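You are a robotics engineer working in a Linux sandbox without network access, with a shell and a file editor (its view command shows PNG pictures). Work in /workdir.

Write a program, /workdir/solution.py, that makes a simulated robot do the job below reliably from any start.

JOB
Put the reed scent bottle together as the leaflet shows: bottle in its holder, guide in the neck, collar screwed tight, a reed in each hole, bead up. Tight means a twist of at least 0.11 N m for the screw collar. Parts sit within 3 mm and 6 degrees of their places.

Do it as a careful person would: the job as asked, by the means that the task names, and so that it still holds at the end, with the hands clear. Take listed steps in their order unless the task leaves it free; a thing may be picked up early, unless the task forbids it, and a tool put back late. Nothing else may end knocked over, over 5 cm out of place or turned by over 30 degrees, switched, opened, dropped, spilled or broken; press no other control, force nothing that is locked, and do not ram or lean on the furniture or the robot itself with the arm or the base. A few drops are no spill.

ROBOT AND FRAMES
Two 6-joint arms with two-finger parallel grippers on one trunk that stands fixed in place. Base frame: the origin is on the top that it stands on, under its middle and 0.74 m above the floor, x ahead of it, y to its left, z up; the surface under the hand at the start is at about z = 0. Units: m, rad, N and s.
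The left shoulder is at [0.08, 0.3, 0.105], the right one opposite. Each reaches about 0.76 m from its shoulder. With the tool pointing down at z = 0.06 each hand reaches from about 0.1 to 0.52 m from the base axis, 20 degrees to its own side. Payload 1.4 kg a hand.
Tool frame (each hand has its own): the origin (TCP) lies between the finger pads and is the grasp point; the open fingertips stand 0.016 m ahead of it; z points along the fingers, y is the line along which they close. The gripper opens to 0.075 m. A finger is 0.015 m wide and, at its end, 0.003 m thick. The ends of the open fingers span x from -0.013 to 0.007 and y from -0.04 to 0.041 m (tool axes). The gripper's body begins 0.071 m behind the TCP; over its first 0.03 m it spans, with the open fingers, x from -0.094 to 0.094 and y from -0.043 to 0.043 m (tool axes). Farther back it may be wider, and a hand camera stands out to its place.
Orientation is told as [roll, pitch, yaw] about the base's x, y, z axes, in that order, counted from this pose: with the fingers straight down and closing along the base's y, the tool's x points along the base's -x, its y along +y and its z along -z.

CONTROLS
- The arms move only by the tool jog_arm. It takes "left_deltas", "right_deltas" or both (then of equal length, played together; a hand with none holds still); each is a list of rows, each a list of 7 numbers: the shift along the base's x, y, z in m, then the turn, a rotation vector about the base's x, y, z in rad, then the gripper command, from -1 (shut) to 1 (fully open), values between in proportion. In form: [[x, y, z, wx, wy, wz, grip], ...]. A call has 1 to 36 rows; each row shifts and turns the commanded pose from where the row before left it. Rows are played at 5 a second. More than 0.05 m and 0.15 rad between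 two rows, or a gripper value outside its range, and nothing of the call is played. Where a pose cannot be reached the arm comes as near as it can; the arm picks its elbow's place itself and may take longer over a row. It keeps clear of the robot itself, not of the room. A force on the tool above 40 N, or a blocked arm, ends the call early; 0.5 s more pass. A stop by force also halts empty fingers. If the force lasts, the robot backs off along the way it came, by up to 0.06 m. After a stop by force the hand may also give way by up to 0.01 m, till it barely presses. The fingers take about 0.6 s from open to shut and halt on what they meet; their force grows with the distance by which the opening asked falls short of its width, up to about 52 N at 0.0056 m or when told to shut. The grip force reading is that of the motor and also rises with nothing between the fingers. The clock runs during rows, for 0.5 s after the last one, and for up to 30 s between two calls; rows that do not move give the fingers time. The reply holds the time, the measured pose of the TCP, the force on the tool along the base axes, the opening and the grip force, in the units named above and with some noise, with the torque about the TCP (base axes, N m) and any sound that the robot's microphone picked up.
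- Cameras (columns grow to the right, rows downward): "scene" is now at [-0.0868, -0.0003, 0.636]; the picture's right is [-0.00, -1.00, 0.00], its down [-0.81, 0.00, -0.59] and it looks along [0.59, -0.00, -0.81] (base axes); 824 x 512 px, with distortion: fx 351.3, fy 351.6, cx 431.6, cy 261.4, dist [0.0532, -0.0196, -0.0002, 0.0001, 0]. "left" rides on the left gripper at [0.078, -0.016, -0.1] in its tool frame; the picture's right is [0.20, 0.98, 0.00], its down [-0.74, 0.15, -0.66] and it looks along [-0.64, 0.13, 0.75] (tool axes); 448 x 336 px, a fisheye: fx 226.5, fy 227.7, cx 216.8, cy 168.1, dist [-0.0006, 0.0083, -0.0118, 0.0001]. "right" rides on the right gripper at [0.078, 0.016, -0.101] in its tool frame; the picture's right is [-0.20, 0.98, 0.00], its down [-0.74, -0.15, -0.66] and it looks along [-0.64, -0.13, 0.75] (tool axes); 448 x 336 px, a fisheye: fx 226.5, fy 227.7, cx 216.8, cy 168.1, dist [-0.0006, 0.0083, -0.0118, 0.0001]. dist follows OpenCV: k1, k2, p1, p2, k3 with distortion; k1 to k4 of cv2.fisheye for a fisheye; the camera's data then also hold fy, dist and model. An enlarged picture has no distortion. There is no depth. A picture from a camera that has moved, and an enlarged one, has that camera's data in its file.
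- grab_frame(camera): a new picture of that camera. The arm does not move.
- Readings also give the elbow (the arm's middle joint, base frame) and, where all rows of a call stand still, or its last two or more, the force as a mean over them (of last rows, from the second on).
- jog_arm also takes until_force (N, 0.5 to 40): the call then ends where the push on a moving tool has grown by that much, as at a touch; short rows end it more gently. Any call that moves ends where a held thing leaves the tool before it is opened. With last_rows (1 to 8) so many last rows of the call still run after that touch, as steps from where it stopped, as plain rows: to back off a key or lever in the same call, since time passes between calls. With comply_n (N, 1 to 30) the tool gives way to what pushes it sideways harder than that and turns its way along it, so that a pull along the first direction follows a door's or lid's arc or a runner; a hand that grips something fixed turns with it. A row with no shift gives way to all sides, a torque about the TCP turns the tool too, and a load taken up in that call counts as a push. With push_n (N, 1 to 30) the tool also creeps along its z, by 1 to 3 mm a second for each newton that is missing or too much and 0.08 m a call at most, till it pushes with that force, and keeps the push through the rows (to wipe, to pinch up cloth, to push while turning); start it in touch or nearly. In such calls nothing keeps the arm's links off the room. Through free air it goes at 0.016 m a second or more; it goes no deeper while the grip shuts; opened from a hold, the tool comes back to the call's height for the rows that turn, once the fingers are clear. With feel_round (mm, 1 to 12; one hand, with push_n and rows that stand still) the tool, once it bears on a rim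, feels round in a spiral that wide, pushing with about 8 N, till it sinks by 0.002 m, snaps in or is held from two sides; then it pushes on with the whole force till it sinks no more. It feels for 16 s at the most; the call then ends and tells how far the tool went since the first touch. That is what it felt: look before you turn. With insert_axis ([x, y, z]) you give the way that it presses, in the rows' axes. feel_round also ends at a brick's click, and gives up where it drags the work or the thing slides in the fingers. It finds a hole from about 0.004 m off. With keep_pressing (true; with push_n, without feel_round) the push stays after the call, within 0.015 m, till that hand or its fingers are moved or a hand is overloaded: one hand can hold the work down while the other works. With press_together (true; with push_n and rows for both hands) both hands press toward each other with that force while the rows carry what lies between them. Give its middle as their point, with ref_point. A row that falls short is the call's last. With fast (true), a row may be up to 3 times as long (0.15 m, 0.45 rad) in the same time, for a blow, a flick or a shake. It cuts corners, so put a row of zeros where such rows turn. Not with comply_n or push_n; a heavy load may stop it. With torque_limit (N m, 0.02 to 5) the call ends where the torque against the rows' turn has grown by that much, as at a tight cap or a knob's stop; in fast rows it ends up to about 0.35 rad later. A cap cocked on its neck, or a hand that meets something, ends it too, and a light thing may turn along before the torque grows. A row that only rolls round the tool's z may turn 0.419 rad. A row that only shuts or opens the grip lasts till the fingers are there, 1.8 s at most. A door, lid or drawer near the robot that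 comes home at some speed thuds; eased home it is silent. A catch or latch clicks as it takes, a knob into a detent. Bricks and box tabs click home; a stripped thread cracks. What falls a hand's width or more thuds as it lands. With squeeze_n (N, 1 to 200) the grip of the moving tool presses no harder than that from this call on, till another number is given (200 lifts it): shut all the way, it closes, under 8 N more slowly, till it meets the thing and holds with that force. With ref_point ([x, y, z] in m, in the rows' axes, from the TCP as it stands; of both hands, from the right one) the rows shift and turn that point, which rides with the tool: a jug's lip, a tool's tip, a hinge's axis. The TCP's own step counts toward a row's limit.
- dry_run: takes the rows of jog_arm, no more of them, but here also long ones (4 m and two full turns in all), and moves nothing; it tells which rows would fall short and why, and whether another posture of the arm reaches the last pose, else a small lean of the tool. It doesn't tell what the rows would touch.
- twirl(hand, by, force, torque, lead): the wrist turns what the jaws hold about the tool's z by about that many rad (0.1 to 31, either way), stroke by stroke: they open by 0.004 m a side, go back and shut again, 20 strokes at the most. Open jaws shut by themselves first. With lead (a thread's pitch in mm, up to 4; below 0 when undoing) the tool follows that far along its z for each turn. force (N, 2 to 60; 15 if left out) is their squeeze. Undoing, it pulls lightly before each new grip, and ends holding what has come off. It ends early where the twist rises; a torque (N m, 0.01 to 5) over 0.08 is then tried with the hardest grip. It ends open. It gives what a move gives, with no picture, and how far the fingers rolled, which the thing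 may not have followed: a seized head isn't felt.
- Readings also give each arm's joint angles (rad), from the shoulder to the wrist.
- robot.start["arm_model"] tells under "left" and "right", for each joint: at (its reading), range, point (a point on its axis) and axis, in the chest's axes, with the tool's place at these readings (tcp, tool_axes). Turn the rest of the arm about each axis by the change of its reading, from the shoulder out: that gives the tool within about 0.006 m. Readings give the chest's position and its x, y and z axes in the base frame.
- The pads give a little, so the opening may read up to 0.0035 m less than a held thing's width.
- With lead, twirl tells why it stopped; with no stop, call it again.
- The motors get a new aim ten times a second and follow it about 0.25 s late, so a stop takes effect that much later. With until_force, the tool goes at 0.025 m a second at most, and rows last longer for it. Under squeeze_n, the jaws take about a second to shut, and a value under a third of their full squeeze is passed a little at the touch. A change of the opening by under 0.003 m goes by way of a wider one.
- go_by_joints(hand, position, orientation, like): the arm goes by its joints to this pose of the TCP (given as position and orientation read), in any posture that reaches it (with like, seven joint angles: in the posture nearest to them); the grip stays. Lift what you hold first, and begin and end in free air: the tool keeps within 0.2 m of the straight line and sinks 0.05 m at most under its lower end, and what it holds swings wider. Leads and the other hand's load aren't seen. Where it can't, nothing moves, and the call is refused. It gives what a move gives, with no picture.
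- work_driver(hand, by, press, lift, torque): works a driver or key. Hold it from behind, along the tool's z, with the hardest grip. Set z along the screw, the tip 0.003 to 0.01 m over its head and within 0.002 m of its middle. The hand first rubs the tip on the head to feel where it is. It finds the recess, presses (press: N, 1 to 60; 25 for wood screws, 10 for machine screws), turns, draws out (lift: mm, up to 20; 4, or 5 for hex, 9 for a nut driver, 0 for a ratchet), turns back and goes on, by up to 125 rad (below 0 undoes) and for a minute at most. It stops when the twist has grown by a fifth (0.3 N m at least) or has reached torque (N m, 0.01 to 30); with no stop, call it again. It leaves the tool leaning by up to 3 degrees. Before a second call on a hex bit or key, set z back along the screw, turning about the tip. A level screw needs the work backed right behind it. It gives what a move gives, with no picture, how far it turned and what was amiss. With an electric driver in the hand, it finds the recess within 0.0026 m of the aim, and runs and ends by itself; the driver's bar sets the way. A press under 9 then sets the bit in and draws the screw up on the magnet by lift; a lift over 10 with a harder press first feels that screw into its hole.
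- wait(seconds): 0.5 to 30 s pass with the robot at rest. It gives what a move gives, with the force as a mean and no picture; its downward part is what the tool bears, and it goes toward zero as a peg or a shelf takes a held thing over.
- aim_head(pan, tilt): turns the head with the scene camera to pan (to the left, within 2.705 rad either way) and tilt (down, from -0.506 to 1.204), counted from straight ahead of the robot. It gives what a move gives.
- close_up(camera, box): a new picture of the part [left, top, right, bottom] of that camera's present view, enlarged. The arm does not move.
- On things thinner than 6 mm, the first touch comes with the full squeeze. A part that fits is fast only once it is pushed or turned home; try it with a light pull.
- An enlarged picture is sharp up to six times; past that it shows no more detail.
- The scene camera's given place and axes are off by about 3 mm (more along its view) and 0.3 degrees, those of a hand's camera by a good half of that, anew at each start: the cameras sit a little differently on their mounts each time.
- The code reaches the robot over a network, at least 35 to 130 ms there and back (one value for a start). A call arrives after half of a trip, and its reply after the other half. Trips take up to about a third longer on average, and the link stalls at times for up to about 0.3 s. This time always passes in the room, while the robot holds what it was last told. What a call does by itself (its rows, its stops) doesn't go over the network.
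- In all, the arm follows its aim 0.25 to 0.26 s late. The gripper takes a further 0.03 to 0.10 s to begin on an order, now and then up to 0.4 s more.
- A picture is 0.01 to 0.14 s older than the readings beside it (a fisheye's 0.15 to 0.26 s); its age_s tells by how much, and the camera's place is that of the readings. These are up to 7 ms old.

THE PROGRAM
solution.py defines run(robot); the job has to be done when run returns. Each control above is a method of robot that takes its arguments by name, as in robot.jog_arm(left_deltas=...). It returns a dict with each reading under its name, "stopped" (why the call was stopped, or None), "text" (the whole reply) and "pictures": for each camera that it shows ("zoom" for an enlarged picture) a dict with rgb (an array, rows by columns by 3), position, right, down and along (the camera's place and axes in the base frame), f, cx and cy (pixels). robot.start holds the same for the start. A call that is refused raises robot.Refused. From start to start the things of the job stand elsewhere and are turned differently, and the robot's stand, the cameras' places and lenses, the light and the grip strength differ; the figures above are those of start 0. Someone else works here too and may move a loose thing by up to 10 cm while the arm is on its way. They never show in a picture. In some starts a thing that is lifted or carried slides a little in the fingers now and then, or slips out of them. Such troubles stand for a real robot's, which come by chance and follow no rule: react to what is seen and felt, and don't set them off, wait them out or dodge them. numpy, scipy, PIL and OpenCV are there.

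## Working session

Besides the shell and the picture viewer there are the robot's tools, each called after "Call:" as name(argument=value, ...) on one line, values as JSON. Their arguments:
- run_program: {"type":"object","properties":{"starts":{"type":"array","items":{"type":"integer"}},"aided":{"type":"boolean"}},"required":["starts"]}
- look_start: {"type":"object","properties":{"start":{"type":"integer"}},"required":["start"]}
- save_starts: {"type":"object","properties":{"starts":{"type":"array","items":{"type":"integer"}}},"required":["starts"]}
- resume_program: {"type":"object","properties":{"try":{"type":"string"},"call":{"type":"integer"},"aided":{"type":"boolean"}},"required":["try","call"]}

Start 0 reads:
clock: 0.0
left_position: [0.4, 0.2917, 0.115]
left_orientation: [-0.022, -0.003, 0.005]
left_ft_force: [0.4, 0.5, 0.8]
left_wrist_torque: [-0.01, -0.03, 0.0]
left_grip_width: 0.0749
left_gripper_force: 0.1
left_joint angles: [0.01, 0.435, 0.0, 1.333, 1.37, 1.548, 0.016]
left_elbow: [0.1926, 0.2961, 0.345]
right_position: [0.3994, -0.2925, 0.1223]
right_orientation: [0.021, 0.009, -0.007]
right_ft_force: [-0.1, 0.4, 0.5]
right_wrist_torque: [0.03, -0.03, -0.01]
right_grip_width: 0.0748
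right_gripper_force: 0.2
right_joint angles: [0.01, 0.447, 0.0, 1.288, 1.415, 1.55, 0.017]
right_elbow: [0.1948, -0.2996, 0.3444]
chest position: [0.0, 0.0002, 0.1051]
chest axes: [[1.0, 0.0, 0.0], [0.0, 1.0, 0.0], [0.0, 0.0, 1.0]]
head pan, tilt: [-0.005, 0.941]
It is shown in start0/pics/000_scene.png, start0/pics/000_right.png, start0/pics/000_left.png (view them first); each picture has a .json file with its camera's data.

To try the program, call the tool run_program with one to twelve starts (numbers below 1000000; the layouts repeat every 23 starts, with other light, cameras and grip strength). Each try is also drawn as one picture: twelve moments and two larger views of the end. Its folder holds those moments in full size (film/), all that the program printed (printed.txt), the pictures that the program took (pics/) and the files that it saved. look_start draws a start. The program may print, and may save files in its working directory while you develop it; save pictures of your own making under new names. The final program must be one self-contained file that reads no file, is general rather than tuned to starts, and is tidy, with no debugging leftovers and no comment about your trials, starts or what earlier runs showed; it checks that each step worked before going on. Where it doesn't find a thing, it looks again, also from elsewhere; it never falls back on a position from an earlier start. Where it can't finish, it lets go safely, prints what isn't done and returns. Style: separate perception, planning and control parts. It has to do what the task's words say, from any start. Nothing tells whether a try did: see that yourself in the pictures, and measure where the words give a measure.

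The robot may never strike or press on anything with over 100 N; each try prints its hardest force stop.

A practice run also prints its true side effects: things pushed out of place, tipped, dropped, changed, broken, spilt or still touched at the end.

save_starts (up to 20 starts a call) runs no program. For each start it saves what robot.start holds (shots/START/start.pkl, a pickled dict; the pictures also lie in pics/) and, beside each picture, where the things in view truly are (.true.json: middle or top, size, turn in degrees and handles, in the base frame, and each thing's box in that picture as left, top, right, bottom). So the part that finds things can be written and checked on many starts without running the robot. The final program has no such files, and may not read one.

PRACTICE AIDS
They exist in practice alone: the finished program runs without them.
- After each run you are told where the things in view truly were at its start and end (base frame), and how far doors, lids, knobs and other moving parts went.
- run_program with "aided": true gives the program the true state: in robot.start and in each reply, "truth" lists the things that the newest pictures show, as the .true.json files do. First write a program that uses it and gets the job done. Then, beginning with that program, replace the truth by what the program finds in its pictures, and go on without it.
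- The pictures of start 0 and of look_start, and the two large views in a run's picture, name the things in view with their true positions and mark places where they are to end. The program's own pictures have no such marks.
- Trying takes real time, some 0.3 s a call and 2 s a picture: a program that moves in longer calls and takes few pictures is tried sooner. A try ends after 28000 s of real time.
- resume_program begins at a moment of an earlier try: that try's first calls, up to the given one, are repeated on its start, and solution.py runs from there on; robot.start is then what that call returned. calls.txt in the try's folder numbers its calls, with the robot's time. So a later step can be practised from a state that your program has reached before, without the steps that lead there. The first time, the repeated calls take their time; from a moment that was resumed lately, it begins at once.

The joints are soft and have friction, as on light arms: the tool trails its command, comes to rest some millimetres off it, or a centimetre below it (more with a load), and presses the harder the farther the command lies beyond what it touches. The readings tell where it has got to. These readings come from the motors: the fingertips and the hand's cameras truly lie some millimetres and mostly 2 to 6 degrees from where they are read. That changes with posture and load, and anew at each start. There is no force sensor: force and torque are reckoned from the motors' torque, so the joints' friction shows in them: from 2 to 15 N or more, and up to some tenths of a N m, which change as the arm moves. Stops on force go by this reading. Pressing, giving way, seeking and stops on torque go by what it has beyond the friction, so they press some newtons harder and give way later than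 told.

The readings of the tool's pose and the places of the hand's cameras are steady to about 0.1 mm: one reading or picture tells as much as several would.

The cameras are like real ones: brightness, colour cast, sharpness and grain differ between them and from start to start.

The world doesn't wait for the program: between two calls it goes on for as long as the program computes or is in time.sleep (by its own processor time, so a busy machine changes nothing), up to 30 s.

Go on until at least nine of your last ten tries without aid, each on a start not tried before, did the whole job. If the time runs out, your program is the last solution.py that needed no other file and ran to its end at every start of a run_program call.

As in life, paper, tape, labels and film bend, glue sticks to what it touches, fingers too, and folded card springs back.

```bash
cd /workdir; ls -laR . | head -50; cat start0/pics/*.json; nproc; free -g; python3 -c "import cv2, numpy, scipy; print(cv2.__version__, numpy.__version__, scipy.__version__)"
```

```text
.:
total 16
drwxr-xr-x  4 agent agent 4096 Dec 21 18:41 .
drwxr-xr-x 22 root  root  4096 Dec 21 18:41 ..
drwxr-xr-x  2 agent agent 4096 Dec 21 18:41 pics
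drwxr-xr-x  3 agent agent 4096 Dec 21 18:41 start0

./pics:
total 8
drwxr-xr-x 2 agent agent 4096 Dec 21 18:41 .
drwxr-xr-x 4 agent agent 4096 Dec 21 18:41 ..

./start0:
total 12
drwxr-xr-x 3 agent agent 4096 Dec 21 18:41 .
drwxr-xr-x 4 agent agent 4096 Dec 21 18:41 ..
drwxr-xr-x 2 agent agent 4096 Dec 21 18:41 pics

./start0/pics:
total 864
drwxr-xr-x 2 agent agent   4096 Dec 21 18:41 .
drwxr-xr-x 3 agent agent   4096 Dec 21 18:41 ..
-rw-r--r-- 1 agent agent    275 Jan  1  1970 000_left.json
-rw-r--r-- 1 agent agent 173924 Jan  1  1970 000_left.png
-rw-r--r-- 1 agent agent    275 Jan  1  1970 000_right.json
-rw-r--r-- 1 agent agent 202642 Jan  1  1970 000_right.png
-rw-r--r-- 1 agent agent    276 Jan  1  1970 000_scene.json
-rw-r--r-- 1 agent agent 481057 Jan  1  1970 000_scene.png
{"position": [0.3212, 0.2769, 0.2156], "right": [-0.2066, 0.9781, -0.0248], "down": [0.7352, 0.172, 0.6557], "along": [0.6456, 0.1172, -0.7546], "f": 226.5, "cx": 216.8, "cy": 168.1, "fy": 227.7, "dist": [-0.0006, 0.0083, -0.0118, 0.0001], "model": "fisheye", "age_s": 0.222}{"position": [0.3233, -0.2773, 0.2246], "right": [0.2109, 0.9774, 0.0177], "down": [0.743, -0.172, 0.6468], "along": [0.6352, -0.1233, -0.7625], "f": 226.5, "cx": 216.8, "cy": 168.1, "fy": 227.7, "dist": [-0.0006, 0.0083, -0.0118, 0.0001], "model": "fisheye", "age_s": 0.196}{"position": [-0.0868, -0.0003, 0.636], "right": [-0.0044, -1.0, 0.0], "down": [-0.8078, 0.0036, -0.5894], "along": [0.5894, -0.0026, -0.8078], "f": 351.3, "cx": 431.6, "cy": 261.4, "fy": 351.6, "dist": [0.0532, -0.0196, -0.0002, 0.0001, 0], "model": "radial", "age_s": 0.032}2
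               total        used        free      shared  buff/cache   available
Mem:               3           0           3           0           0           3
Swap:              0           0           0
4.12.0 2.3.5 1.16.1
```

View /workdir/start0/pics/000_scene.png

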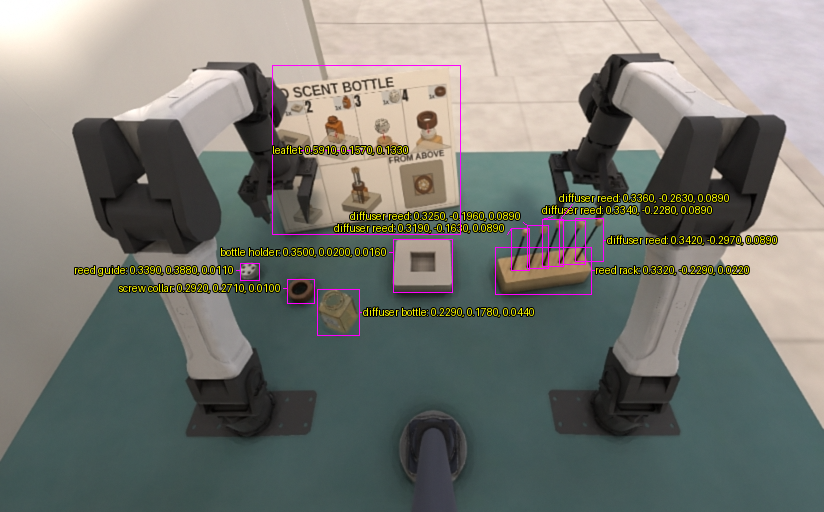

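View /workdir/start0/pics/000_right.png

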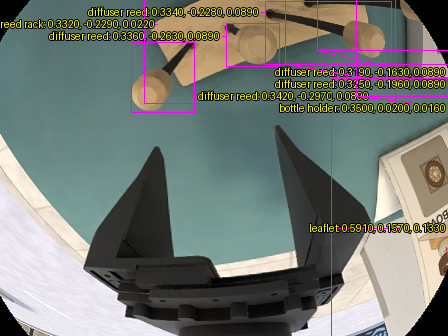

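View /workdir/start0/pics/000_left.png

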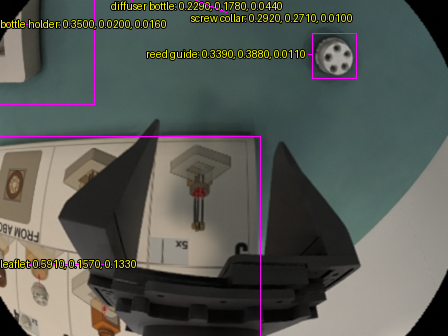

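Call:
save_starts(starts=[0,1,2,3,4,5,6,7,8,9,10,11])

```text
shots/0: start.pkl, pics/000_scene.true.json, pics/000_right.true.json, pics/000_left.true.json
shots/1: start.pkl, pics/000_scene.true.json, pics/000_right.true.json, pics/000_left.true.json
shots/2: start.pkl, pics/000_scene.true.json, pics/000_right.true.json, pics/000_left.true.json
shots/3: start.pkl, pics/000_scene.true.json, pics/000_right.true.json, pics/000_left.true.json
shots/4: start.pkl, pics/000_scene.true.json, pics/000_right.true.json, pics/000_left.true.json
shots/5: start.pkl, pics/000_scene.true.json, pics/000_right.true.json, pics/000_left.true.json
shots/6: start.pkl, pics/000_scene.true.json, pics/000_right.true.json, pics/000_left.true.json
shots/7: start.pkl, pics/000_scene.true.json, pics/000_right.true.json, pics/000_left.true.json
shots/8: start.pkl, pics/000_scene.true.json, pics/000_right.true.json, pics/000_left.true.json
shots/9: start.pkl, pics/000_scene.true.json, pics/000_right.true.json, pics/000_left.true.json
shots/10: start.pkl, pics/000_scene.true.json, pics/000_right.true.json, pics/000_left.true.json
shots/11: start.pkl, pics/000_scene.true.json, pics/000_right.true.json, pics/000_left.true.json
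```

```bash
cd /workdir; ls -R shots | head -40; cat shots/0/pics/*scene*.true.json
```

```text
shots:
0
1
10
11
2
3
4
5
6
7
8
9

shots/0:
pics
start.pkl

shots/0/pics:
000_left.json
000_left.png
000_left.true.json
000_right.json
000_right.png
000_right.true.json
000_scene.json
000_scene.png
000_scene.true.json

shots/1:
pics
start.pkl

shots/1/pics:
000_left.json
000_left.png
000_left.true.json
000_right.json
000_right.png
000_right.true.json
{"time_s": 0.0, "things": [{"name": "diffuser bottle", "centre": [0.229, 0.178, 0.044], "size": [0.05, 0.05, 0.088], "yaw": -113.0, "tilt": 0, "foot_top_z": [0.0, 0.088], "box": [317, 289, 359, 335]}, {"name": "reed guide", "centre": [0.339, 0.388, 0.011], "size": [0.037, 0.037, 0.022], "yaw": 103.0, "tilt": 0, "foot_top_z": [0.0, 0.022], "box": [240, 263, 259, 280]}, {"name": "diffuser reed", "centre": [0.319, -0.163, 0.089], "size": [0.011, 0.011, 0.161], "yaw": -80.0, "tilt": 1, "foot_top_z": [0.008, 0.169], "box": [511, 228, 529, 270]}, {"name": "diffuser reed", "centre": [0.325, -0.196, 0.089], "size": [0.011, 0.011, 0.161], "yaw": -80.0, "tilt": 1, "foot_top_z": [0.008, 0.169], "box": [527, 225, 548, 268]}, {"name": "diffuser reed", "centre": [0.334, -0.228, 0.089], "size": [0.011, 0.011, 0.161], "yaw": -65.0, "tilt": 2, "foot_top_z": [0.008, 0.169], "box": [542, 219, 563, 266]}, {"name": "diffuser reed", "centre": [0.336, -0.263, 0.089], "size": [0.011, 0.011, 0.161], "yaw": -80.0, "tilt": 1, "foot_top_z": [0.008, 0.169], "box": [559, 220, 585, 264]}, {"name": "diffuser reed", "centre": [0.342, -0.297, 0.089], "size": [0.011, 0.011, 0.161], "yaw": -80.0, "tilt": 1, "foot_top_z": [0.008, 0.169], "box": [575, 218, 603, 261]}, {"name": "screw collar", "centre": [0.292, 0.271, 0.01], "size": [0.049, 0.049, 0.019], "yaw": 110.0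, "tilt": 0, "foot_top_z": [0.0, 0.019], "box": [287, 279, 314, 303]}, {"name": "reed rack", "centre": [0.332, -0.229, 0.022], "size": [0.18, 0.06, 0.044], "yaw": -80.0, "tilt": 0, "foot_top_z": [0.0, 0.044], "box": [495, 247, 591, 294]}, {"name": "leaflet", "centre": [0.591, 0.157, 0.133], "size": [0.42, 0.193, 0.265], "yaw": -77.0, "tilt": 0, "foot_top_z": [0.0, 0.265], "box": [272, 65, 460, 234]}, {"name": "bottle holder", "centre": [0.35, 0.02, 0.016], "size": [0.12, 0.12, 0.032], "yaw": -90.0, "tilt": 0, "foot_top_z": [0.0, 0.032], "box": [393, 239, 452, 292]}]}
```

```bash
cd /workdir; cat > /tmp/a.py <<'E'
import pickle, json, numpy as np, cv2
s=pickle.load(open('shots/0/start.pkl','rb'))
for k,v in s.items():
    if k=='pictures':
        for c,p in v.items(): print(c,{a:(b if a!='rgb' else b.shape) for a,b in p.items()})
    else: print(k,':',v)
ims=[cv2.imread(f'shots/{i}/pics/000_scene.png') for i in range(12)]
cv2.imwrite('/tmp/m1.png',np.vstack([np.hstack(ims[i:i+2]) for i in (0,2,4)]))
cv2.imwrite('/tmp/m2.png',np.vstack([np.hstack(ims[i:i+2]) for i in (6,8,10)]))
for i in range(12):
    t=json.load(open(f'shots/{i}/pics/000_scene.true.json'))
    print(i)
    for x in t['things']: print('   ',x['name'],x['centre'],x['size'],x['yaw'],x['tilt'],x['foot_top_z'])
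E
python3 /tmp/a.py
```

```text
stopped : None
text : clock: 0.0
left_position: [0.4, 0.2917, 0.115]
left_orientation: [-0.022, -0.003, 0.005]
left_ft_force: [0.4, 0.5, 0.8]
left_wrist_torque: [-0.01, -0.03, 0.0]
left_grip_width: 0.0749
left_gripper_force: 0.1
left_joint angles: [0.01, 0.435, 0.0, 1.333, 1.37, 1.548, 0.016]
left_elbow: [0.1926, 0.2961, 0.345]
right_position: [0.3994, -0.2925, 0.1223]
right_orientation: [0.021, 0.009, -0.007]
right_ft_force: [-0.1, 0.4, 0.5]
right_wrist_torque: [0.03, -0.03, -0.01]
right_grip_width: 0.0748
right_gripper_force: 0.2
right_joint angles: [0.01, 0.447, 0.0, 1.288, 1.415, 1.55, 0.017]
right_elbow: [0.1948, -0.2996, 0.3444]
chest position: [0.0, 0.0002, 0.1051]
chest axes: [[1.0, 0.0, 0.0], [0.0, 1.0, 0.0], [0.0, 0.0, 1.0]]
head pan, tilt: [-0.005, 0.941]
clock : 0.0
left_position : [0.4, 0.2917, 0.115]
left_orientation : [-0.022, -0.003, 0.005]
left_ft_force : [0.4, 0.5, 0.8]
left_wrist_torque : [-0.01, -0.03, 0.0]
left_grip_width : 0.0749
left_gripper_force : 0.1
left_joint angles : [0.01, 0.435, 0.0, 1.333, 1.37, 1.548, 0.016]
left_elbow : [0.1926, 0.2961, 0.345]
right_position : [0.3994, -0.2925, 0.1223]
right_orientation : [0.021, 0.009, -0.007]
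right_ft_force : [-0.1, 0.4, 0.5]
right_wrist_torque : [0.03, -0.03, -0.01]
right_grip_width : 0.0748
right_gripper_force : 0.2
right_joint angles : [0.01, 0.447, 0.0, 1.288, 1.415, 1.55, 0.017]
right_elbow : [0.1948, -0.2996, 0.3444]
chest position : [0.0, 0.0002, 0.1051]
chest axes : [[1.0, 0.0, 0.0], [0.0, 1.0, 0.0], [0.0, 0.0, 1.0]]
head pan, tilt : [-0.005, 0.941]
scene {'position': array([-8.68e-02, -3.00e-04,  6.36e-01]), 'right': array([-0.0044, -1.    ,  0.    ]), 'down': array([-0.8078,  0.0036, -0.5894]), 'along': array([ 0.5894, -0.0026, -0.8078]), 'f': 351.3, 'cx': 431.6, 'cy': 261.4, 'fy': 351.6, 'dist': array([ 0.0532, -0.0196, -0.0002,  0.0001,  0.    ]), 'model': 'radial', 'age_s': 0.032, 'rgb': (512, 824, 3)}
right {'position': array([ 0.3233, -0.2773,  0.2246]), 'right': array([0.2109, 0.9774, 0.0177]), 'down': array([ 0.743 , -0.172 ,  0.6468]), 'along': array([ 0.6352, -0.1233, -0.7625]), 'f': 226.5, 'cx': 216.8, 'cy': 168.1, 'fy': 227.7, 'dist': array([-0.0006,  0.0083, -0.0118,  0.0001]), 'model': 'fisheye', 'age_s': 0.196, 'rgb': (336, 448, 3)}
left {'position': array([0.3212, 0.2769, 0.2156]), 'right': array([-0.2066,  0.9781, -0.0248]), 'down': array([0.7352, 0.172 , 0.6557]), 'along': array([ 0.6456,  0.1172, -0.7546]), 'f': 226.5, 'cx': 216.8, 'cy': 168.1, 'fy': 227.7, 'dist': array([-0.0006,  0.0083, -0.0118,  0.0001]), 'model': 'fisheye', 'age_s': 0.222, 'rgb': (336, 448, 3)}
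arm_model : {'left': {'at': [0.011, 0.43459, 0.0, 1.33273, 1.37043, 1.54776, 0.01606], 'range': [[-2.58309, 3.01942], [-1.53589, 2.05949], [0.0, 0.0], [0.03491, 3.05433], [-1.53589, 1.53589], [0.03491, 3.10669], [-2.05949, 2.05949]], 'point': [[0.06, 0.3, -0.0409], [0.08, 0.2998, 0.0], [0.08, 0.2998, 0.0], [0.1911, 0.2985, 0.2395], [0.4431, 0.2958, 0.2505], [0.4829, 0.2954, 0.1767], [0.4435, 0.295, 0.1412]], 'axis': [[0.0, 0.0, -1.0], [0.0109, 0.9999, 0.0], [0.0, 0.0, 0.0], [0.0109, 0.9999, 0.0], [0.0109, 0.9999, 0.0], [0.9999, -0.0109, 0.004], [-0.0037, 0.0231, 0.9997]], 'slides': [False, False, False, False, False, False, False], 'tcp': [0.4, 0.2917, 0.0101], 'tool_axes': [[-1.0, -0.0051, -0.0036], [-0.005, 0.9997, -0.0232], [0.0037, -0.0231, -0.9997]]}, 'right': {'at': [0.00977, 0.4475, 0.0, 1.28735, 1.41581, 1.54933, 0.0171], 'range': [[-2.58309, 3.01942], [-1.53589, 2.05949], [0.0, 0.0], [0.03491, 3.05433], [-1.53589, 1.53589], [0.03491, 3.10669], [-2.05949, 2.05949]], 'point': [[0.06, -0.3, -0.0409], [0.08, -0.2998, 0.0], [0.08, -0.2998, 0.0], [0.1942, -0.2987, 0.238], [0.4457, -0.2962, 0.2572], [0.4846, -0.2958, 0.1828], [0.4447, -0.2955, 0.1479]], 'axis': [[0.0, 0.0, 1.0], [-0.0098, 1.0, 0.0], [0.0, 0.0, 0.0], [-0.0098, 1.0, 0.0], [-0.0098, 1.0, 0.0], [-0.9999, -0.0098, 0.0092], [-0.0094, 0.0213, -0.9997]], 'slides': [False, False, False, False, False, False, False], 'tcp': [0.3995, -0.2924, 0.0174], 'tool_axes': [[-0.9999, 0.0073, 0.0095], [0.0075, 0.9997, 0.0213], [-0.0094, 0.0213, -0.9997]]}}
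0
    diffuser bottle [0.229, 0.178, 0.044] [0.05, 0.05, 0.088] -113.0 0 [0.0, 0.088]
    reed guide [0.339, 0.388, 0.011] [0.037, 0.037, 0.022] 103.0 0 [0.0, 0.022]
    diffuser reed [0.319, -0.163, 0.089] [0.011, 0.011, 0.161] -80.0 1 [0.008, 0.169]
    diffuser reed [0.325, -0.196, 0.089] [0.011, 0.011, 0.161] -80.0 1 [0.008, 0.169]
    diffuser reed [0.334, -0.228, 0.089] [0.011, 0.011, 0.161] -65.0 2 [0.008, 0.169]
    diffuser reed [0.336, -0.263, 0.089] [0.011, 0.011, 0.161] -80.0 1 [0.008, 0.169]
    diffuser reed [0.342, -0.297, 0.089] [0.011, 0.011, 0.161] -80.0 1 [0.008, 0.169]
    screw collar [0.292, 0.271, 0.01] [0.049, 0.049, 0.019] 110.0 0 [0.0, 0.019]
    reed rack [0.332, -0.229, 0.022] [0.18, 0.06, 0.044] -80.0 0 [0.0, 0.044]
    leaflet [0.591, 0.157, 0.133] [0.42, 0.193, 0.265] -77.0 0 [0.0, 0.265]
    bottle holder [0.35, 0.02, 0.016] [0.12, 0.12, 0.032] -90.0 0 [0.0, 0.032]
1
    diffuser bottle [0.231, 0.047, 0.044] [0.05, 0.05, 0.088] -166.0 0 [0.0, 0.088]
    reed guide [0.144, -0.116, 0.011] [0.037, 0.037, 0.022] 161.0 0 [0.0, 0.022]
    diffuser reed [0.213, -0.319, 0.089] [0.011, 0.011, 0.161] -55.0 1 [0.008, 0.169]
    diffuser reed [0.233, -0.347, 0.089] [0.011, 0.011, 0.161] -55.0 1 [0.008, 0.169]
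    diffuser reed [0.252, -0.375, 0.089] [0.011, 0.011, 0.161] -55.0 1 [0.008, 0.169]
    diffuser reed [0.272, -0.403, 0.089] [0.011, 0.011, 0.161] -55.0 1 [0.008, 0.169]
    diffuser reed [0.291, -0.431, 0.089] [0.011, 0.011, 0.161] -55.0 1 [0.008, 0.169]
    screw collar [0.24, 0.18, 0.01] [0.049, 0.049, 0.019] 15.0 0 [0.0, 0.019]
    reed rack [0.253, -0.373, 0.022] [0.18, 0.06, 0.044] -55.0 0 [0.0, 0.044]
    leaflet [0.516, -0.096, 0.133] [0.42, 0.193, 0.265] -81.0 0 [0.0, 0.265]
2
    diffuser bottle [0.084, -0.116, 0.044] [0.05, 0.05, 0.088] -43.0 0 [0.0, 0.088]
    reed guide [0.25, 0.068, 0.011] [0.037, 0.037, 0.022] 178.0 0 [0.0, 0.022]
    diffuser reed [0.328, -0.302, 0.089] [0.011, 0.011, 0.161] -88.0 1 [0.008, 0.169]
    diffuser reed [0.329, -0.336, 0.089] [0.011, 0.011, 0.161] -88.0 1 [0.008, 0.169]
    diffuser reed [0.33, -0.37, 0.089] [0.011, 0.011, 0.161] -88.0 1 [0.008, 0.169]
    diffuser reed [0.331, -0.404, 0.089] [0.011, 0.011, 0.161] -88.0 1 [0.008, 0.169]
    diffuser reed [0.332, -0.438, 0.089] [0.011, 0.011, 0.161] -88.0 1 [0.008, 0.169]
    screw collar [0.179, 0.137, 0.01] [0.049, 0.049, 0.019] 29.0 0 [0.0, 0.019]
    reed rack [0.332, -0.369, 0.022] [0.18, 0.06, 0.044] -88.0 0 [0.0, 0.044]
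    leaflet [0.495, -0.175, 0.133] [0.42, 0.193, 0.265] -88.0 0 [0.0, 0.265]
    bottle holder [0.2, -0.18, 0.016] [0.12, 0.12, 0.032] -90.0 0 [0.0, 0.032]
3
    diffuser bottle [0.126, -0.015, 0.044] [0.05, 0.05, 0.088] 75.0 0 [0.0, 0.088]
    reed guide [0.081, -0.085, 0.011] [0.037, 0.037, 0.022] -20.0 0 [0.0, 0.022]
    diffuser reed [0.168, -0.278, 0.089] [0.011, 0.011, 0.161] -38.0 2 [0.008, 0.169]
    diffuser reed [0.184, -0.307, 0.089] [0.011, 0.011, 0.161] -61.0 1 [0.008, 0.169]
    diffuser reed [0.201, -0.335, 0.089] [0.011, 0.011, 0.161] -61.0 0 [0.008, 0.169]
    diffuser reed [0.217, -0.366, 0.089] [0.011, 0.011, 0.161] -61.0 1 [0.008, 0.169]
    diffuser reed [0.235, -0.396, 0.089] [0.011, 0.011, 0.161] -60.0 2 [0.008, 0.169]
    screw collar [0.196, 0.129, 0.01] [0.049, 0.049, 0.019] 146.0 0 [0.0, 0.019]
    reed rack [0.201, -0.335, 0.022] [0.18, 0.06, 0.044] -61.0 0 [0.0, 0.044]
    bottle holder [0.25, -0.13, 0.016] [0.12, 0.12, 0.032] -90.0 0 [0.0, 0.032]
    leaflet [0.452, -0.06, 0.133] [0.42, 0.193, 0.265] -82.0 0 [0.0, 0.265]
4
    diffuser bottle [0.216, -0.052, 0.044] [0.05, 0.05, 0.088] -5.0 0 [0.0, 0.088]
    reed guide [0.267, -0.377, 0.011] [0.037, 0.037, 0.022] 161.0 0 [0.0, 0.022]
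    diffuser reed [0.377, -0.32, 0.089] [0.011, 0.011, 0.161] -96.0 1 [0.008, 0.169]
    diffuser reed [0.373, -0.354, 0.089] [0.011, 0.011, 0.161] -96.0 1 [0.008, 0.169]
    diffuser reed [0.37, -0.388, 0.089] [0.011, 0.011, 0.161] -96.0 1 [0.008, 0.169]
    diffuser reed [0.366, -0.422, 0.089] [0.011, 0.011, 0.161] -96.0 1 [0.008, 0.169]
    diffuser reed [0.363, -0.456, 0.089] [0.011, 0.011, 0.161] -96.0 1 [0.008, 0.169]
    screw collar [0.377, -0.082, 0.01] [0.049, 0.049, 0.019] 131.0 0 [0.0, 0.019]
    reed rack [0.371, -0.388, 0.022] [0.18, 0.06, 0.044] -96.0 0 [0.0, 0.044]
    bottle holder [0.25, -0.23, 0.016] [0.12, 0.12, 0.032] -90.0 0 [0.0, 0.032]
5
    diffuser bottle [0.263, 0.083, 0.044] [0.05, 0.05, 0.088] -85.0 0 [0.0, 0.088]
    reed guide [0.359, -0.024, 0.011] [0.037, 0.037, 0.022] 50.0 0 [0.0, 0.022]
    diffuser reed [0.341, -0.311, 0.089] [0.011, 0.011, 0.161] -97.0 1 [0.008, 0.169]
    diffuser reed [0.336, -0.345, 0.089] [0.011, 0.011, 0.161] -97.0 1 [0.008, 0.169]
    diffuser reed [0.332, -0.378, 0.089] [0.011, 0.011, 0.161] -97.0 1 [0.008, 0.169]
    diffuser reed [0.328, -0.412, 0.089] [0.011, 0.011, 0.161] -97.0 1 [0.008, 0.169]
    diffuser reed [0.324, -0.446, 0.089] [0.011, 0.011, 0.161] -97.0 1 [0.008, 0.169]
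    screw collar [0.035, -0.134, 0.01] [0.049, 0.049, 0.019] -171.0 0 [0.0, 0.019]
    reed rack [0.334, -0.378, 0.022] [0.18, 0.06, 0.044] -97.0 0 [0.0, 0.044]
6
    diffuser bottle [0.363, 0.27, 0.044] [0.05, 0.05, 0.088] -159.0 0 [0.0, 0.088]
    reed guide [0.205, -0.091, 0.011] [0.037, 0.037, 0.022] -79.0 0 [0.0, 0.022]
    diffuser reed [0.387, -0.194, 0.089] [0.011, 0.011, 0.161] -119.0 1 [0.008, 0.169]
    diffuser reed [0.371, -0.224, 0.089] [0.011, 0.011, 0.161] -119.0 1 [0.008, 0.169]
    diffuser reed [0.354, -0.254, 0.089] [0.011, 0.011, 0.161] -119.0 1 [0.008, 0.169]
    diffuser reed [0.34, -0.286, 0.089] [0.011, 0.011, 0.161] -99.0 2 [0.008, 0.169]
    diffuser reed [0.321, -0.313, 0.089] [0.011, 0.011, 0.161] -119.0 1 [0.008, 0.169]
    screw collar [0.473, 0.006, 0.01] [0.049, 0.049, 0.019] -35.0 0 [0.0, 0.019]
    reed rack [0.356, -0.254, 0.022] [0.18, 0.06, 0.044] -119.0 0 [0.0, 0.044]
    bottle holder [0.35, -0.08, 0.016] [0.12, 0.12, 0.032] -90.0 0 [0.0, 0.032]
    leaflet [0.631, -0.056, 0.133] [0.42, 0.193, 0.265] -86.0 0 [0.0, 0.265]
7
    diffuser bottle [0.161, -0.237, 0.044] [0.05, 0.05, 0.088] 109.0 0 [0.0, 0.088]
    reed guide [0.249, -0.048, 0.011] [0.037, 0.037, 0.022] 60.0 0 [0.0, 0.022]
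    diffuser reed [0.357, -0.336, 0.089] [0.011, 0.011, 0.161] -55.0 1 [0.008, 0.169]
    diffuser reed [0.377, -0.364, 0.089] [0.011, 0.011, 0.161] -55.0 1 [0.008, 0.169]
    diffuser reed [0.398, -0.388, 0.089] [0.011, 0.011, 0.161] -49.0 2 [0.008, 0.169]
    diffuser reed [0.416, -0.42, 0.089] [0.011, 0.011, 0.161] -55.0 1 [0.008, 0.169]
    diffuser reed [0.435, -0.448, 0.089] [0.011, 0.011, 0.161] -55.0 1 [0.008, 0.169]
    screw collar [0.289, 0.138, 0.01] [0.049, 0.049, 0.019] -20.0 0 [0.0, 0.019]
    reed rack [0.397, -0.391, 0.022] [0.18, 0.06, 0.044] -55.0 0 [0.0, 0.044]
    bottle holder [0.35, -0.18, 0.016] [0.12, 0.12, 0.032] -90.0 0 [0.0, 0.032]
8
    diffuser bottle [0.201, -0.2, 0.044] [0.05, 0.05, 0.088] -12.0 0 [0.0, 0.088]
    reed guide [0.283, 0.093, 0.011] [0.037, 0.037, 0.022] -124.0 0 [0.0, 0.022]
    diffuser reed [0.382, -0.236, 0.089] [0.011, 0.011, 0.161] -87.0 2 [0.008, 0.169]
    diffuser reed [0.384, -0.273, 0.089] [0.011, 0.011, 0.161] -82.0 2 [0.008, 0.169]
    diffuser reed [0.388, -0.307, 0.089] [0.011, 0.011, 0.161] -82.0 2 [0.008, 0.169]
    diffuser reed [0.393, -0.34, 0.089] [0.011, 0.011, 0.161] -82.0 1 [0.008, 0.169]
    diffuser reed [0.397, -0.373, 0.089] [0.011, 0.011, 0.161] -82.0 2 [0.008, 0.169]
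    screw collar [0.39, 0.111, 0.01] [0.049, 0.049, 0.019] 149.0 0 [0.0, 0.019]
    reed rack [0.391, -0.306, 0.022] [0.18, 0.06, 0.044] -82.0 0 [0.0, 0.044]
    bottle holder [0.35, -0.13, 0.016] [0.12, 0.12, 0.032] -90.0 0 [0.0, 0.032]
9
    diffuser bottle [0.211, 0.35, 0.044] [0.05, 0.05, 0.088] 8.0 0 [0.0, 0.088]
    reed guide [0.168, -0.023, 0.011] [0.037, 0.037, 0.022] -3.0 0 [0.0, 0.022]
    diffuser reed [0.321, -0.067, 0.089] [0.011, 0.011, 0.161] -119.0 1 [0.008, 0.169]
    diffuser reed [0.304, -0.097, 0.089] [0.011, 0.011, 0.161] -119.0 1 [0.008, 0.169]
    diffuser reed [0.288, -0.126, 0.089] [0.011, 0.011, 0.161] -119.0 1 [0.008, 0.169]
    diffuser reed [0.271, -0.156, 0.089] [0.011, 0.011, 0.161] -119.0 1 [0.008, 0.169]
    diffuser reed [0.254, -0.186, 0.089] [0.011, 0.011, 0.161] -119.0 1 [0.008, 0.169]
    screw collar [0.171, 0.164, 0.01] [0.049, 0.049, 0.019] 146.0 0 [0.0, 0.019]
    reed rack [0.289, -0.127, 0.022] [0.18, 0.06, 0.044] -119.0 0 [0.0, 0.044]
    bottle holder [0.3, 0.07, 0.016] [0.12, 0.12, 0.032] -90.0 0 [0.0, 0.032]
    leaflet [0.504, 0.009, 0.133] [0.42, 0.193, 0.265] -92.0 0 [0.0, 0.265]
10
    diffuser bottle [0.23, 0.114, 0.044] [0.05, 0.05, 0.088] 131.0 0 [0.0, 0.088]
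    reed guide [0.363, -0.123, 0.011] [0.037, 0.037, 0.022] 19.0 0 [0.0, 0.022]
    diffuser reed [0.215, -0.381, 0.089] [0.011, 0.011, 0.161] -102.0 1 [0.008, 0.169]
    diffuser reed [0.207, -0.414, 0.089] [0.011, 0.011, 0.161] -102.0 1 [0.008, 0.169]
    diffuser reed [0.2, -0.447, 0.089] [0.011, 0.011, 0.161] -102.0 1 [0.008, 0.169]
    diffuser reed [0.193, -0.48, 0.089] [0.011, 0.011, 0.161] -102.0 1 [0.008, 0.169]
    diffuser reed [0.186, -0.514, 0.089] [0.011, 0.011, 0.161] -102.0 1 [0.008, 0.169]
    screw collar [0.199, -0.119, 0.01] [0.049, 0.049, 0.019] -21.0 0 [0.0, 0.019]
    bottle holder [0.3, -0.23, 0.016] [0.12, 0.12, 0.032] -90.0 0 [0.0, 0.032]
    leaflet [0.556, -0.347, 0.133] [0.42, 0.193, 0.265] -89.0 0 [0.0, 0.265]
    reed rack [0.202, -0.447, 0.022] [0.18, 0.06, 0.044] -102.0 0 [0.0, 0.044]
11
    diffuser bottle [0.28, -0.034, 0.044] [0.05, 0.05, 0.088] 47.0 0 [0.0, 0.088]
    reed guide [0.374, -0.094, 0.011] [0.037, 0.037, 0.022] 83.0 0 [0.0, 0.022]
    diffuser reed [0.303, -0.344, 0.089] [0.011, 0.011, 0.161] -109.0 1 [0.008, 0.169]
    diffuser reed [0.292, -0.376, 0.089] [0.011, 0.011, 0.161] -109.0 1 [0.008, 0.169]
    diffuser reed [0.281, -0.408, 0.089] [0.011, 0.011, 0.161] -109.0 1 [0.008, 0.169]
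    diffuser reed [0.27, -0.44, 0.089] [0.011, 0.011, 0.161] -109.0 1 [0.008, 0.169]
    diffuser reed [0.259, -0.473, 0.089] [0.011, 0.011, 0.161] -109.0 1 [0.008, 0.169]
    screw collar [0.177, -0.132, 0.01] [0.049, 0.049, 0.019] -169.0 0 [0.0, 0.019]
    reed rack [0.282, -0.408, 0.022] [0.18, 0.06, 0.044] -109.0 0 [0.0, 0.044]
    bottle holder [0.35, -0.23, 0.016] [0.12, 0.12, 0.032] -90.0 0 [0.0, 0.032]
```

View /tmp/m1.png

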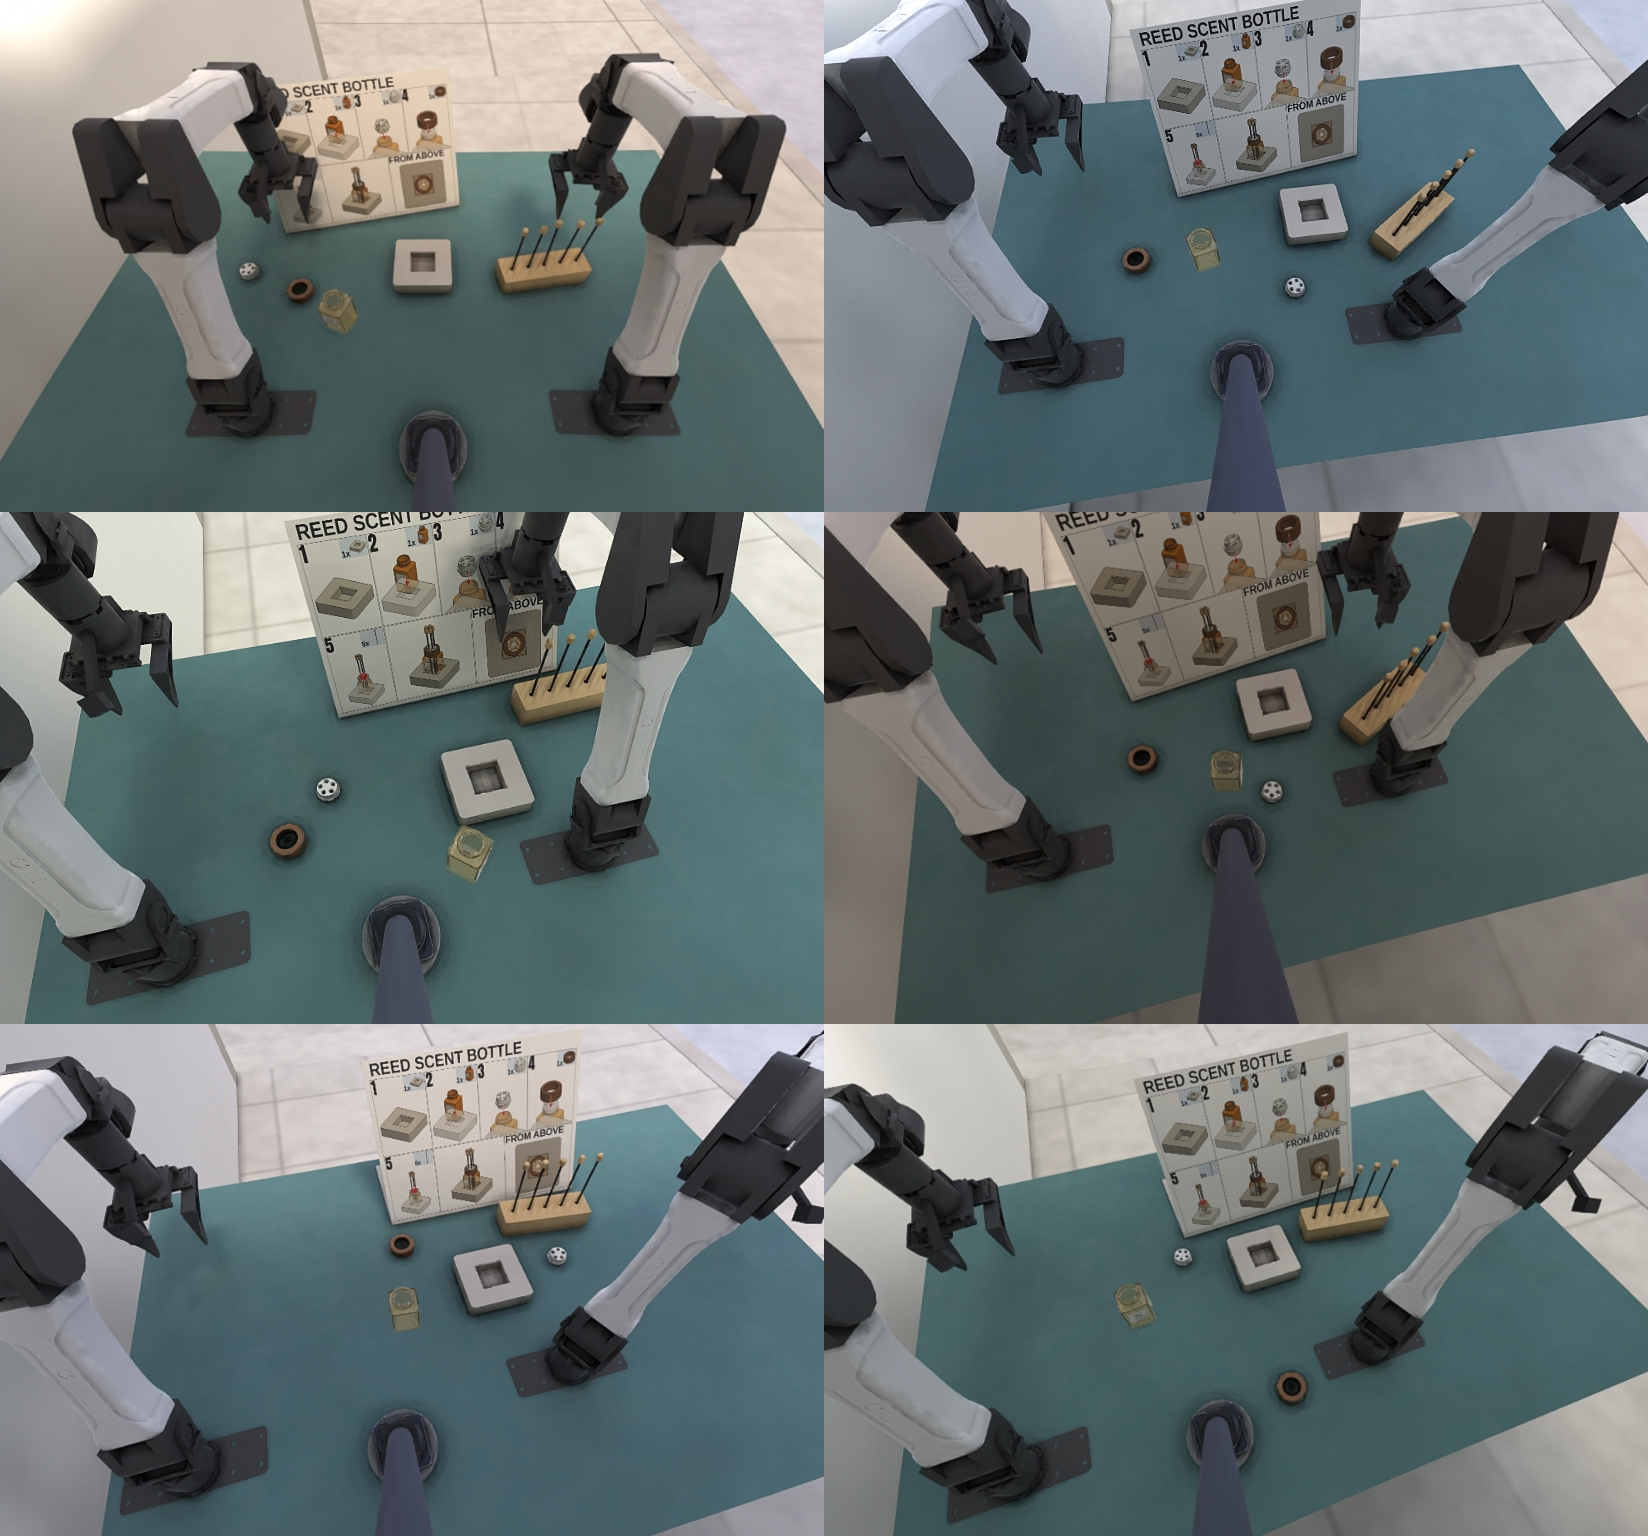

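View /tmp/m2.png

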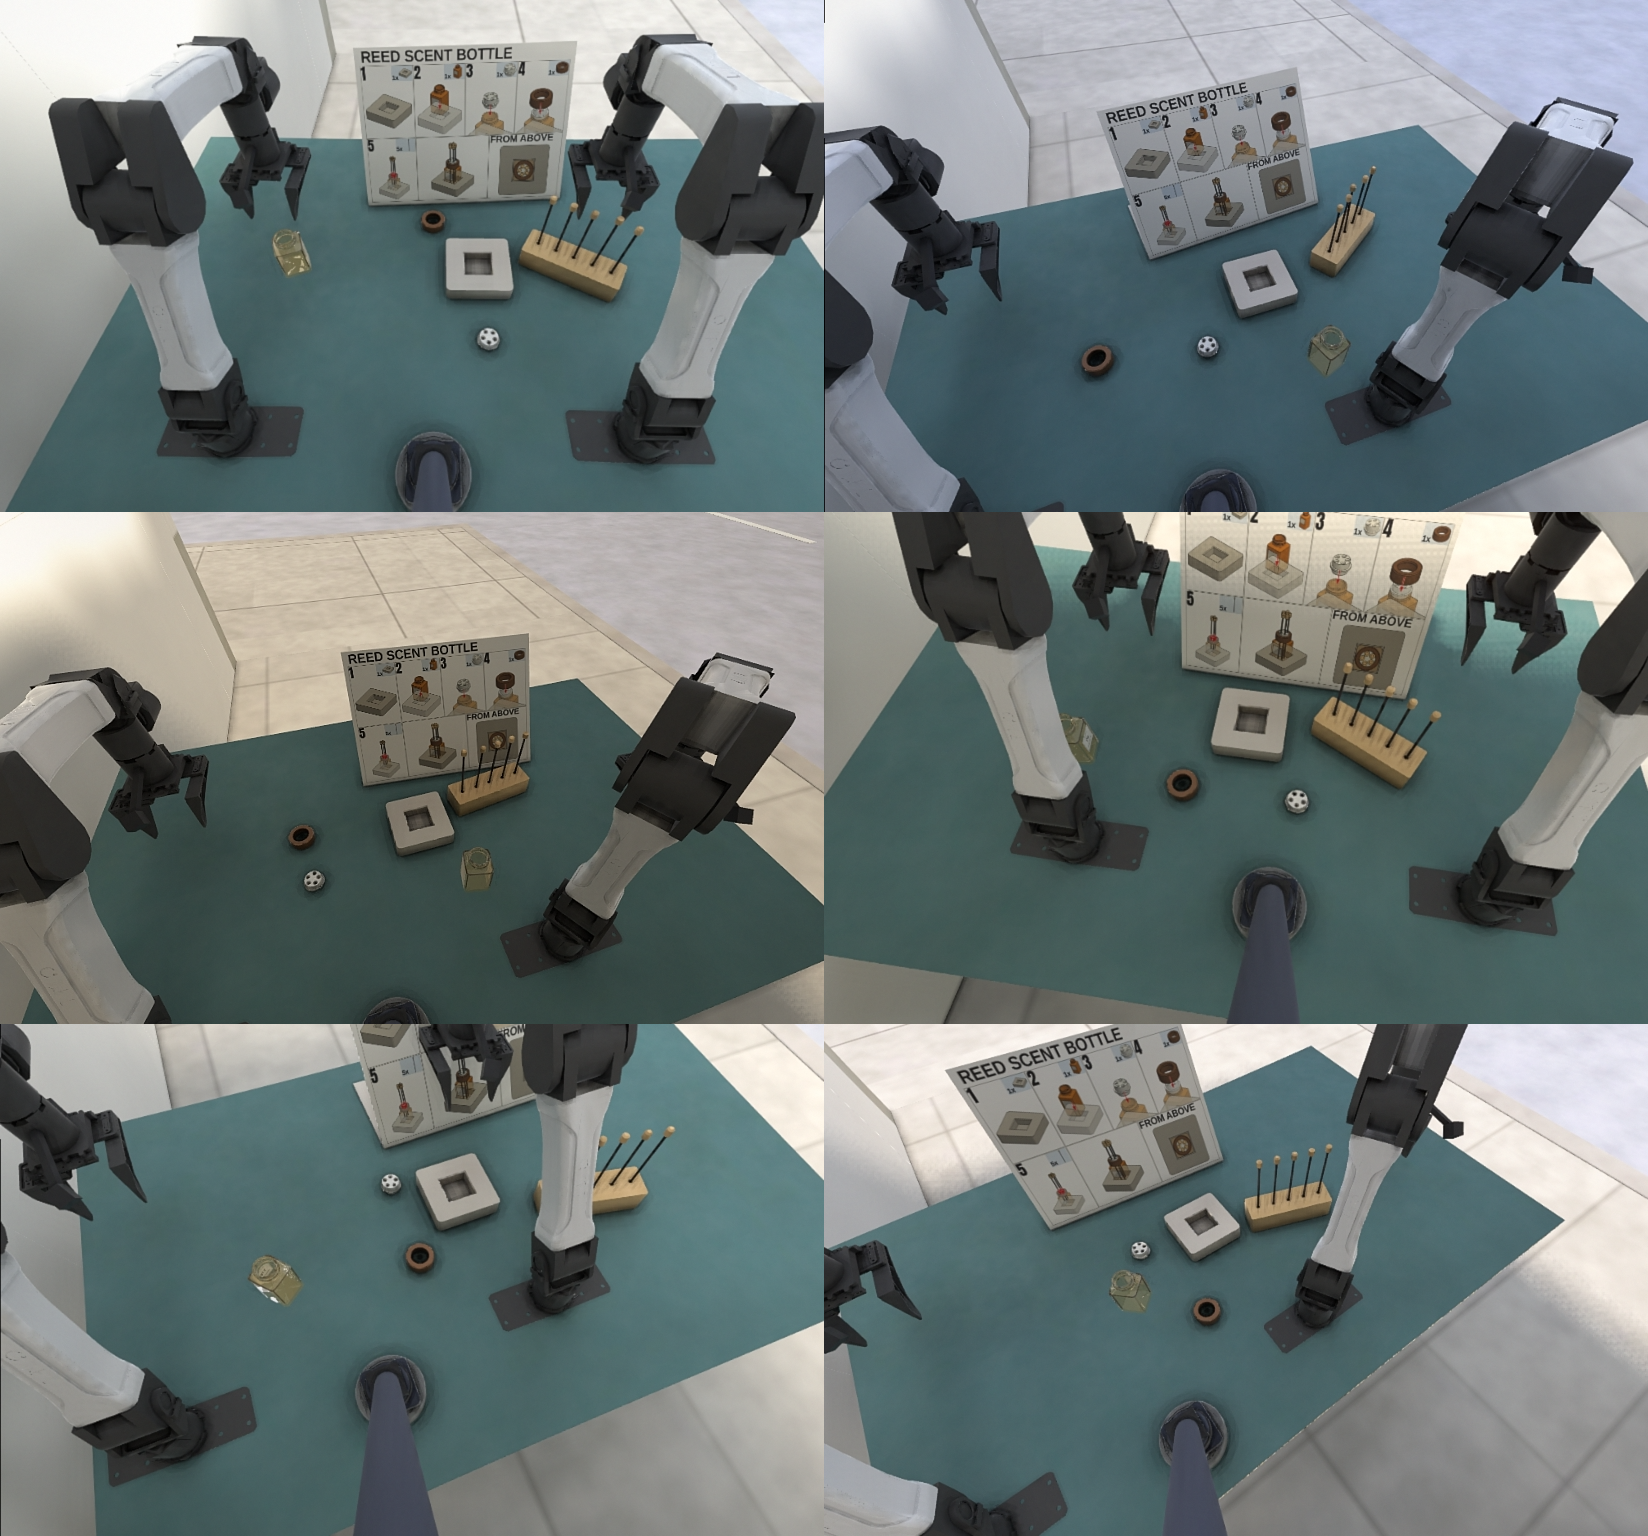

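Call:
save_starts(starts=[12,13,14,15,16,17,18,19,20,21,22,23,24,25,26,27,28,29,30,31])

```text
shots/12: start.pkl, pics/000_scene.true.json, pics/000_right.true.json, pics/000_left.true.json
shots/13: start.pkl, pics/000_scene.true.json, pics/000_right.true.json, pics/000_left.true.json
shots/14: start.pkl, pics/000_scene.true.json, pics/000_right.true.json, pics/000_left.true.json
shots/15: start.pkl, pics/000_scene.true.json, pics/000_right.true.json, pics/000_left.true.json
shots/16: start.pkl, pics/000_scene.true.json, pics/000_right.true.json, pics/000_left.true.json
shots/17: start.pkl, pics/000_scene.true.json, pics/000_right.true.json, pics/000_left.true.json
shots/18: start.pkl, pics/000_scene.true.json, pics/000_right.true.json, pics/000_left.true.json
shots/19: start.pkl, pics/000_scene.true.json, pics/000_right.true.json, pics/000_left.true.json
shots/20: start.pkl, pics/000_scene.true.json, pics/000_right.true.json, pics/000_left.true.json
shots/21: start.pkl, pics/000_scene.true.json, pics/000_right.true.json, pics/000_left.true.json
shots/22: start.pkl, pics/000_scene.true.json, pics/000_right.true.json, pics/000_left.true.json
shots/23: start.pkl, pics/000_scene.true.json, pics/000_right.true.json, pics/000_left.true.json
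shots/24: start.pkl, pics/000_scene.true.json, pics/000_right.true.json, pics/000_left.true.json
shots/25: start.pkl, pics/000_scene.true.json, pics/000_right.true.json, pics/000_left.true.json
shots/26: start.pkl, pics/000_scene.true.json, pics/000_right.true.json, pics/000_left.true.json
start 27: the simulator could not run this start; take another
shots/28: start.pkl, pics/000_scene.true.json, pics/000_right.true.json, pics/000_left.true.json
shots/29: start.pkl, pics/000_scene.true.json, pics/000_right.true.json, pics/000_left.true.json
start 30: the simulator could not run this start; take another
shots/31: start.pkl, pics/000_scene.true.json, pics/000_right.true.json, pics/000_left.true.json
```

```bash
cd /workdir; cat > solution.py <<'E'
import numpy as np, pickle
def run(robot):
    s=robot.start
    print({k:v for k,v in s.items() if k not in('pictures','arm_model','text')})
    for t in s['truth'] if isinstance(s['truth'],list) else [s['truth']]: print(t)
    out=[]
    for box in ([350,35,470,135],[460,35,580,135],[355,125,470,210],[470,125,580,210],[250,215,330,285],[405,200,460,245],[465,320,515,360],[430,228,530,305],[510,185,660,305]):
        r=robot.close_up(camera='scene',box=box)
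        print(r['clock'] if 'clock' in r else None, r['text'])
        print({k:(v if k!='rgb' else v.shape) for k,v in r['pictures']['zoom'].items()})
    print([m for m in dir(robot) if not m.startswith('_')])
E
```

```text
(no output)
```

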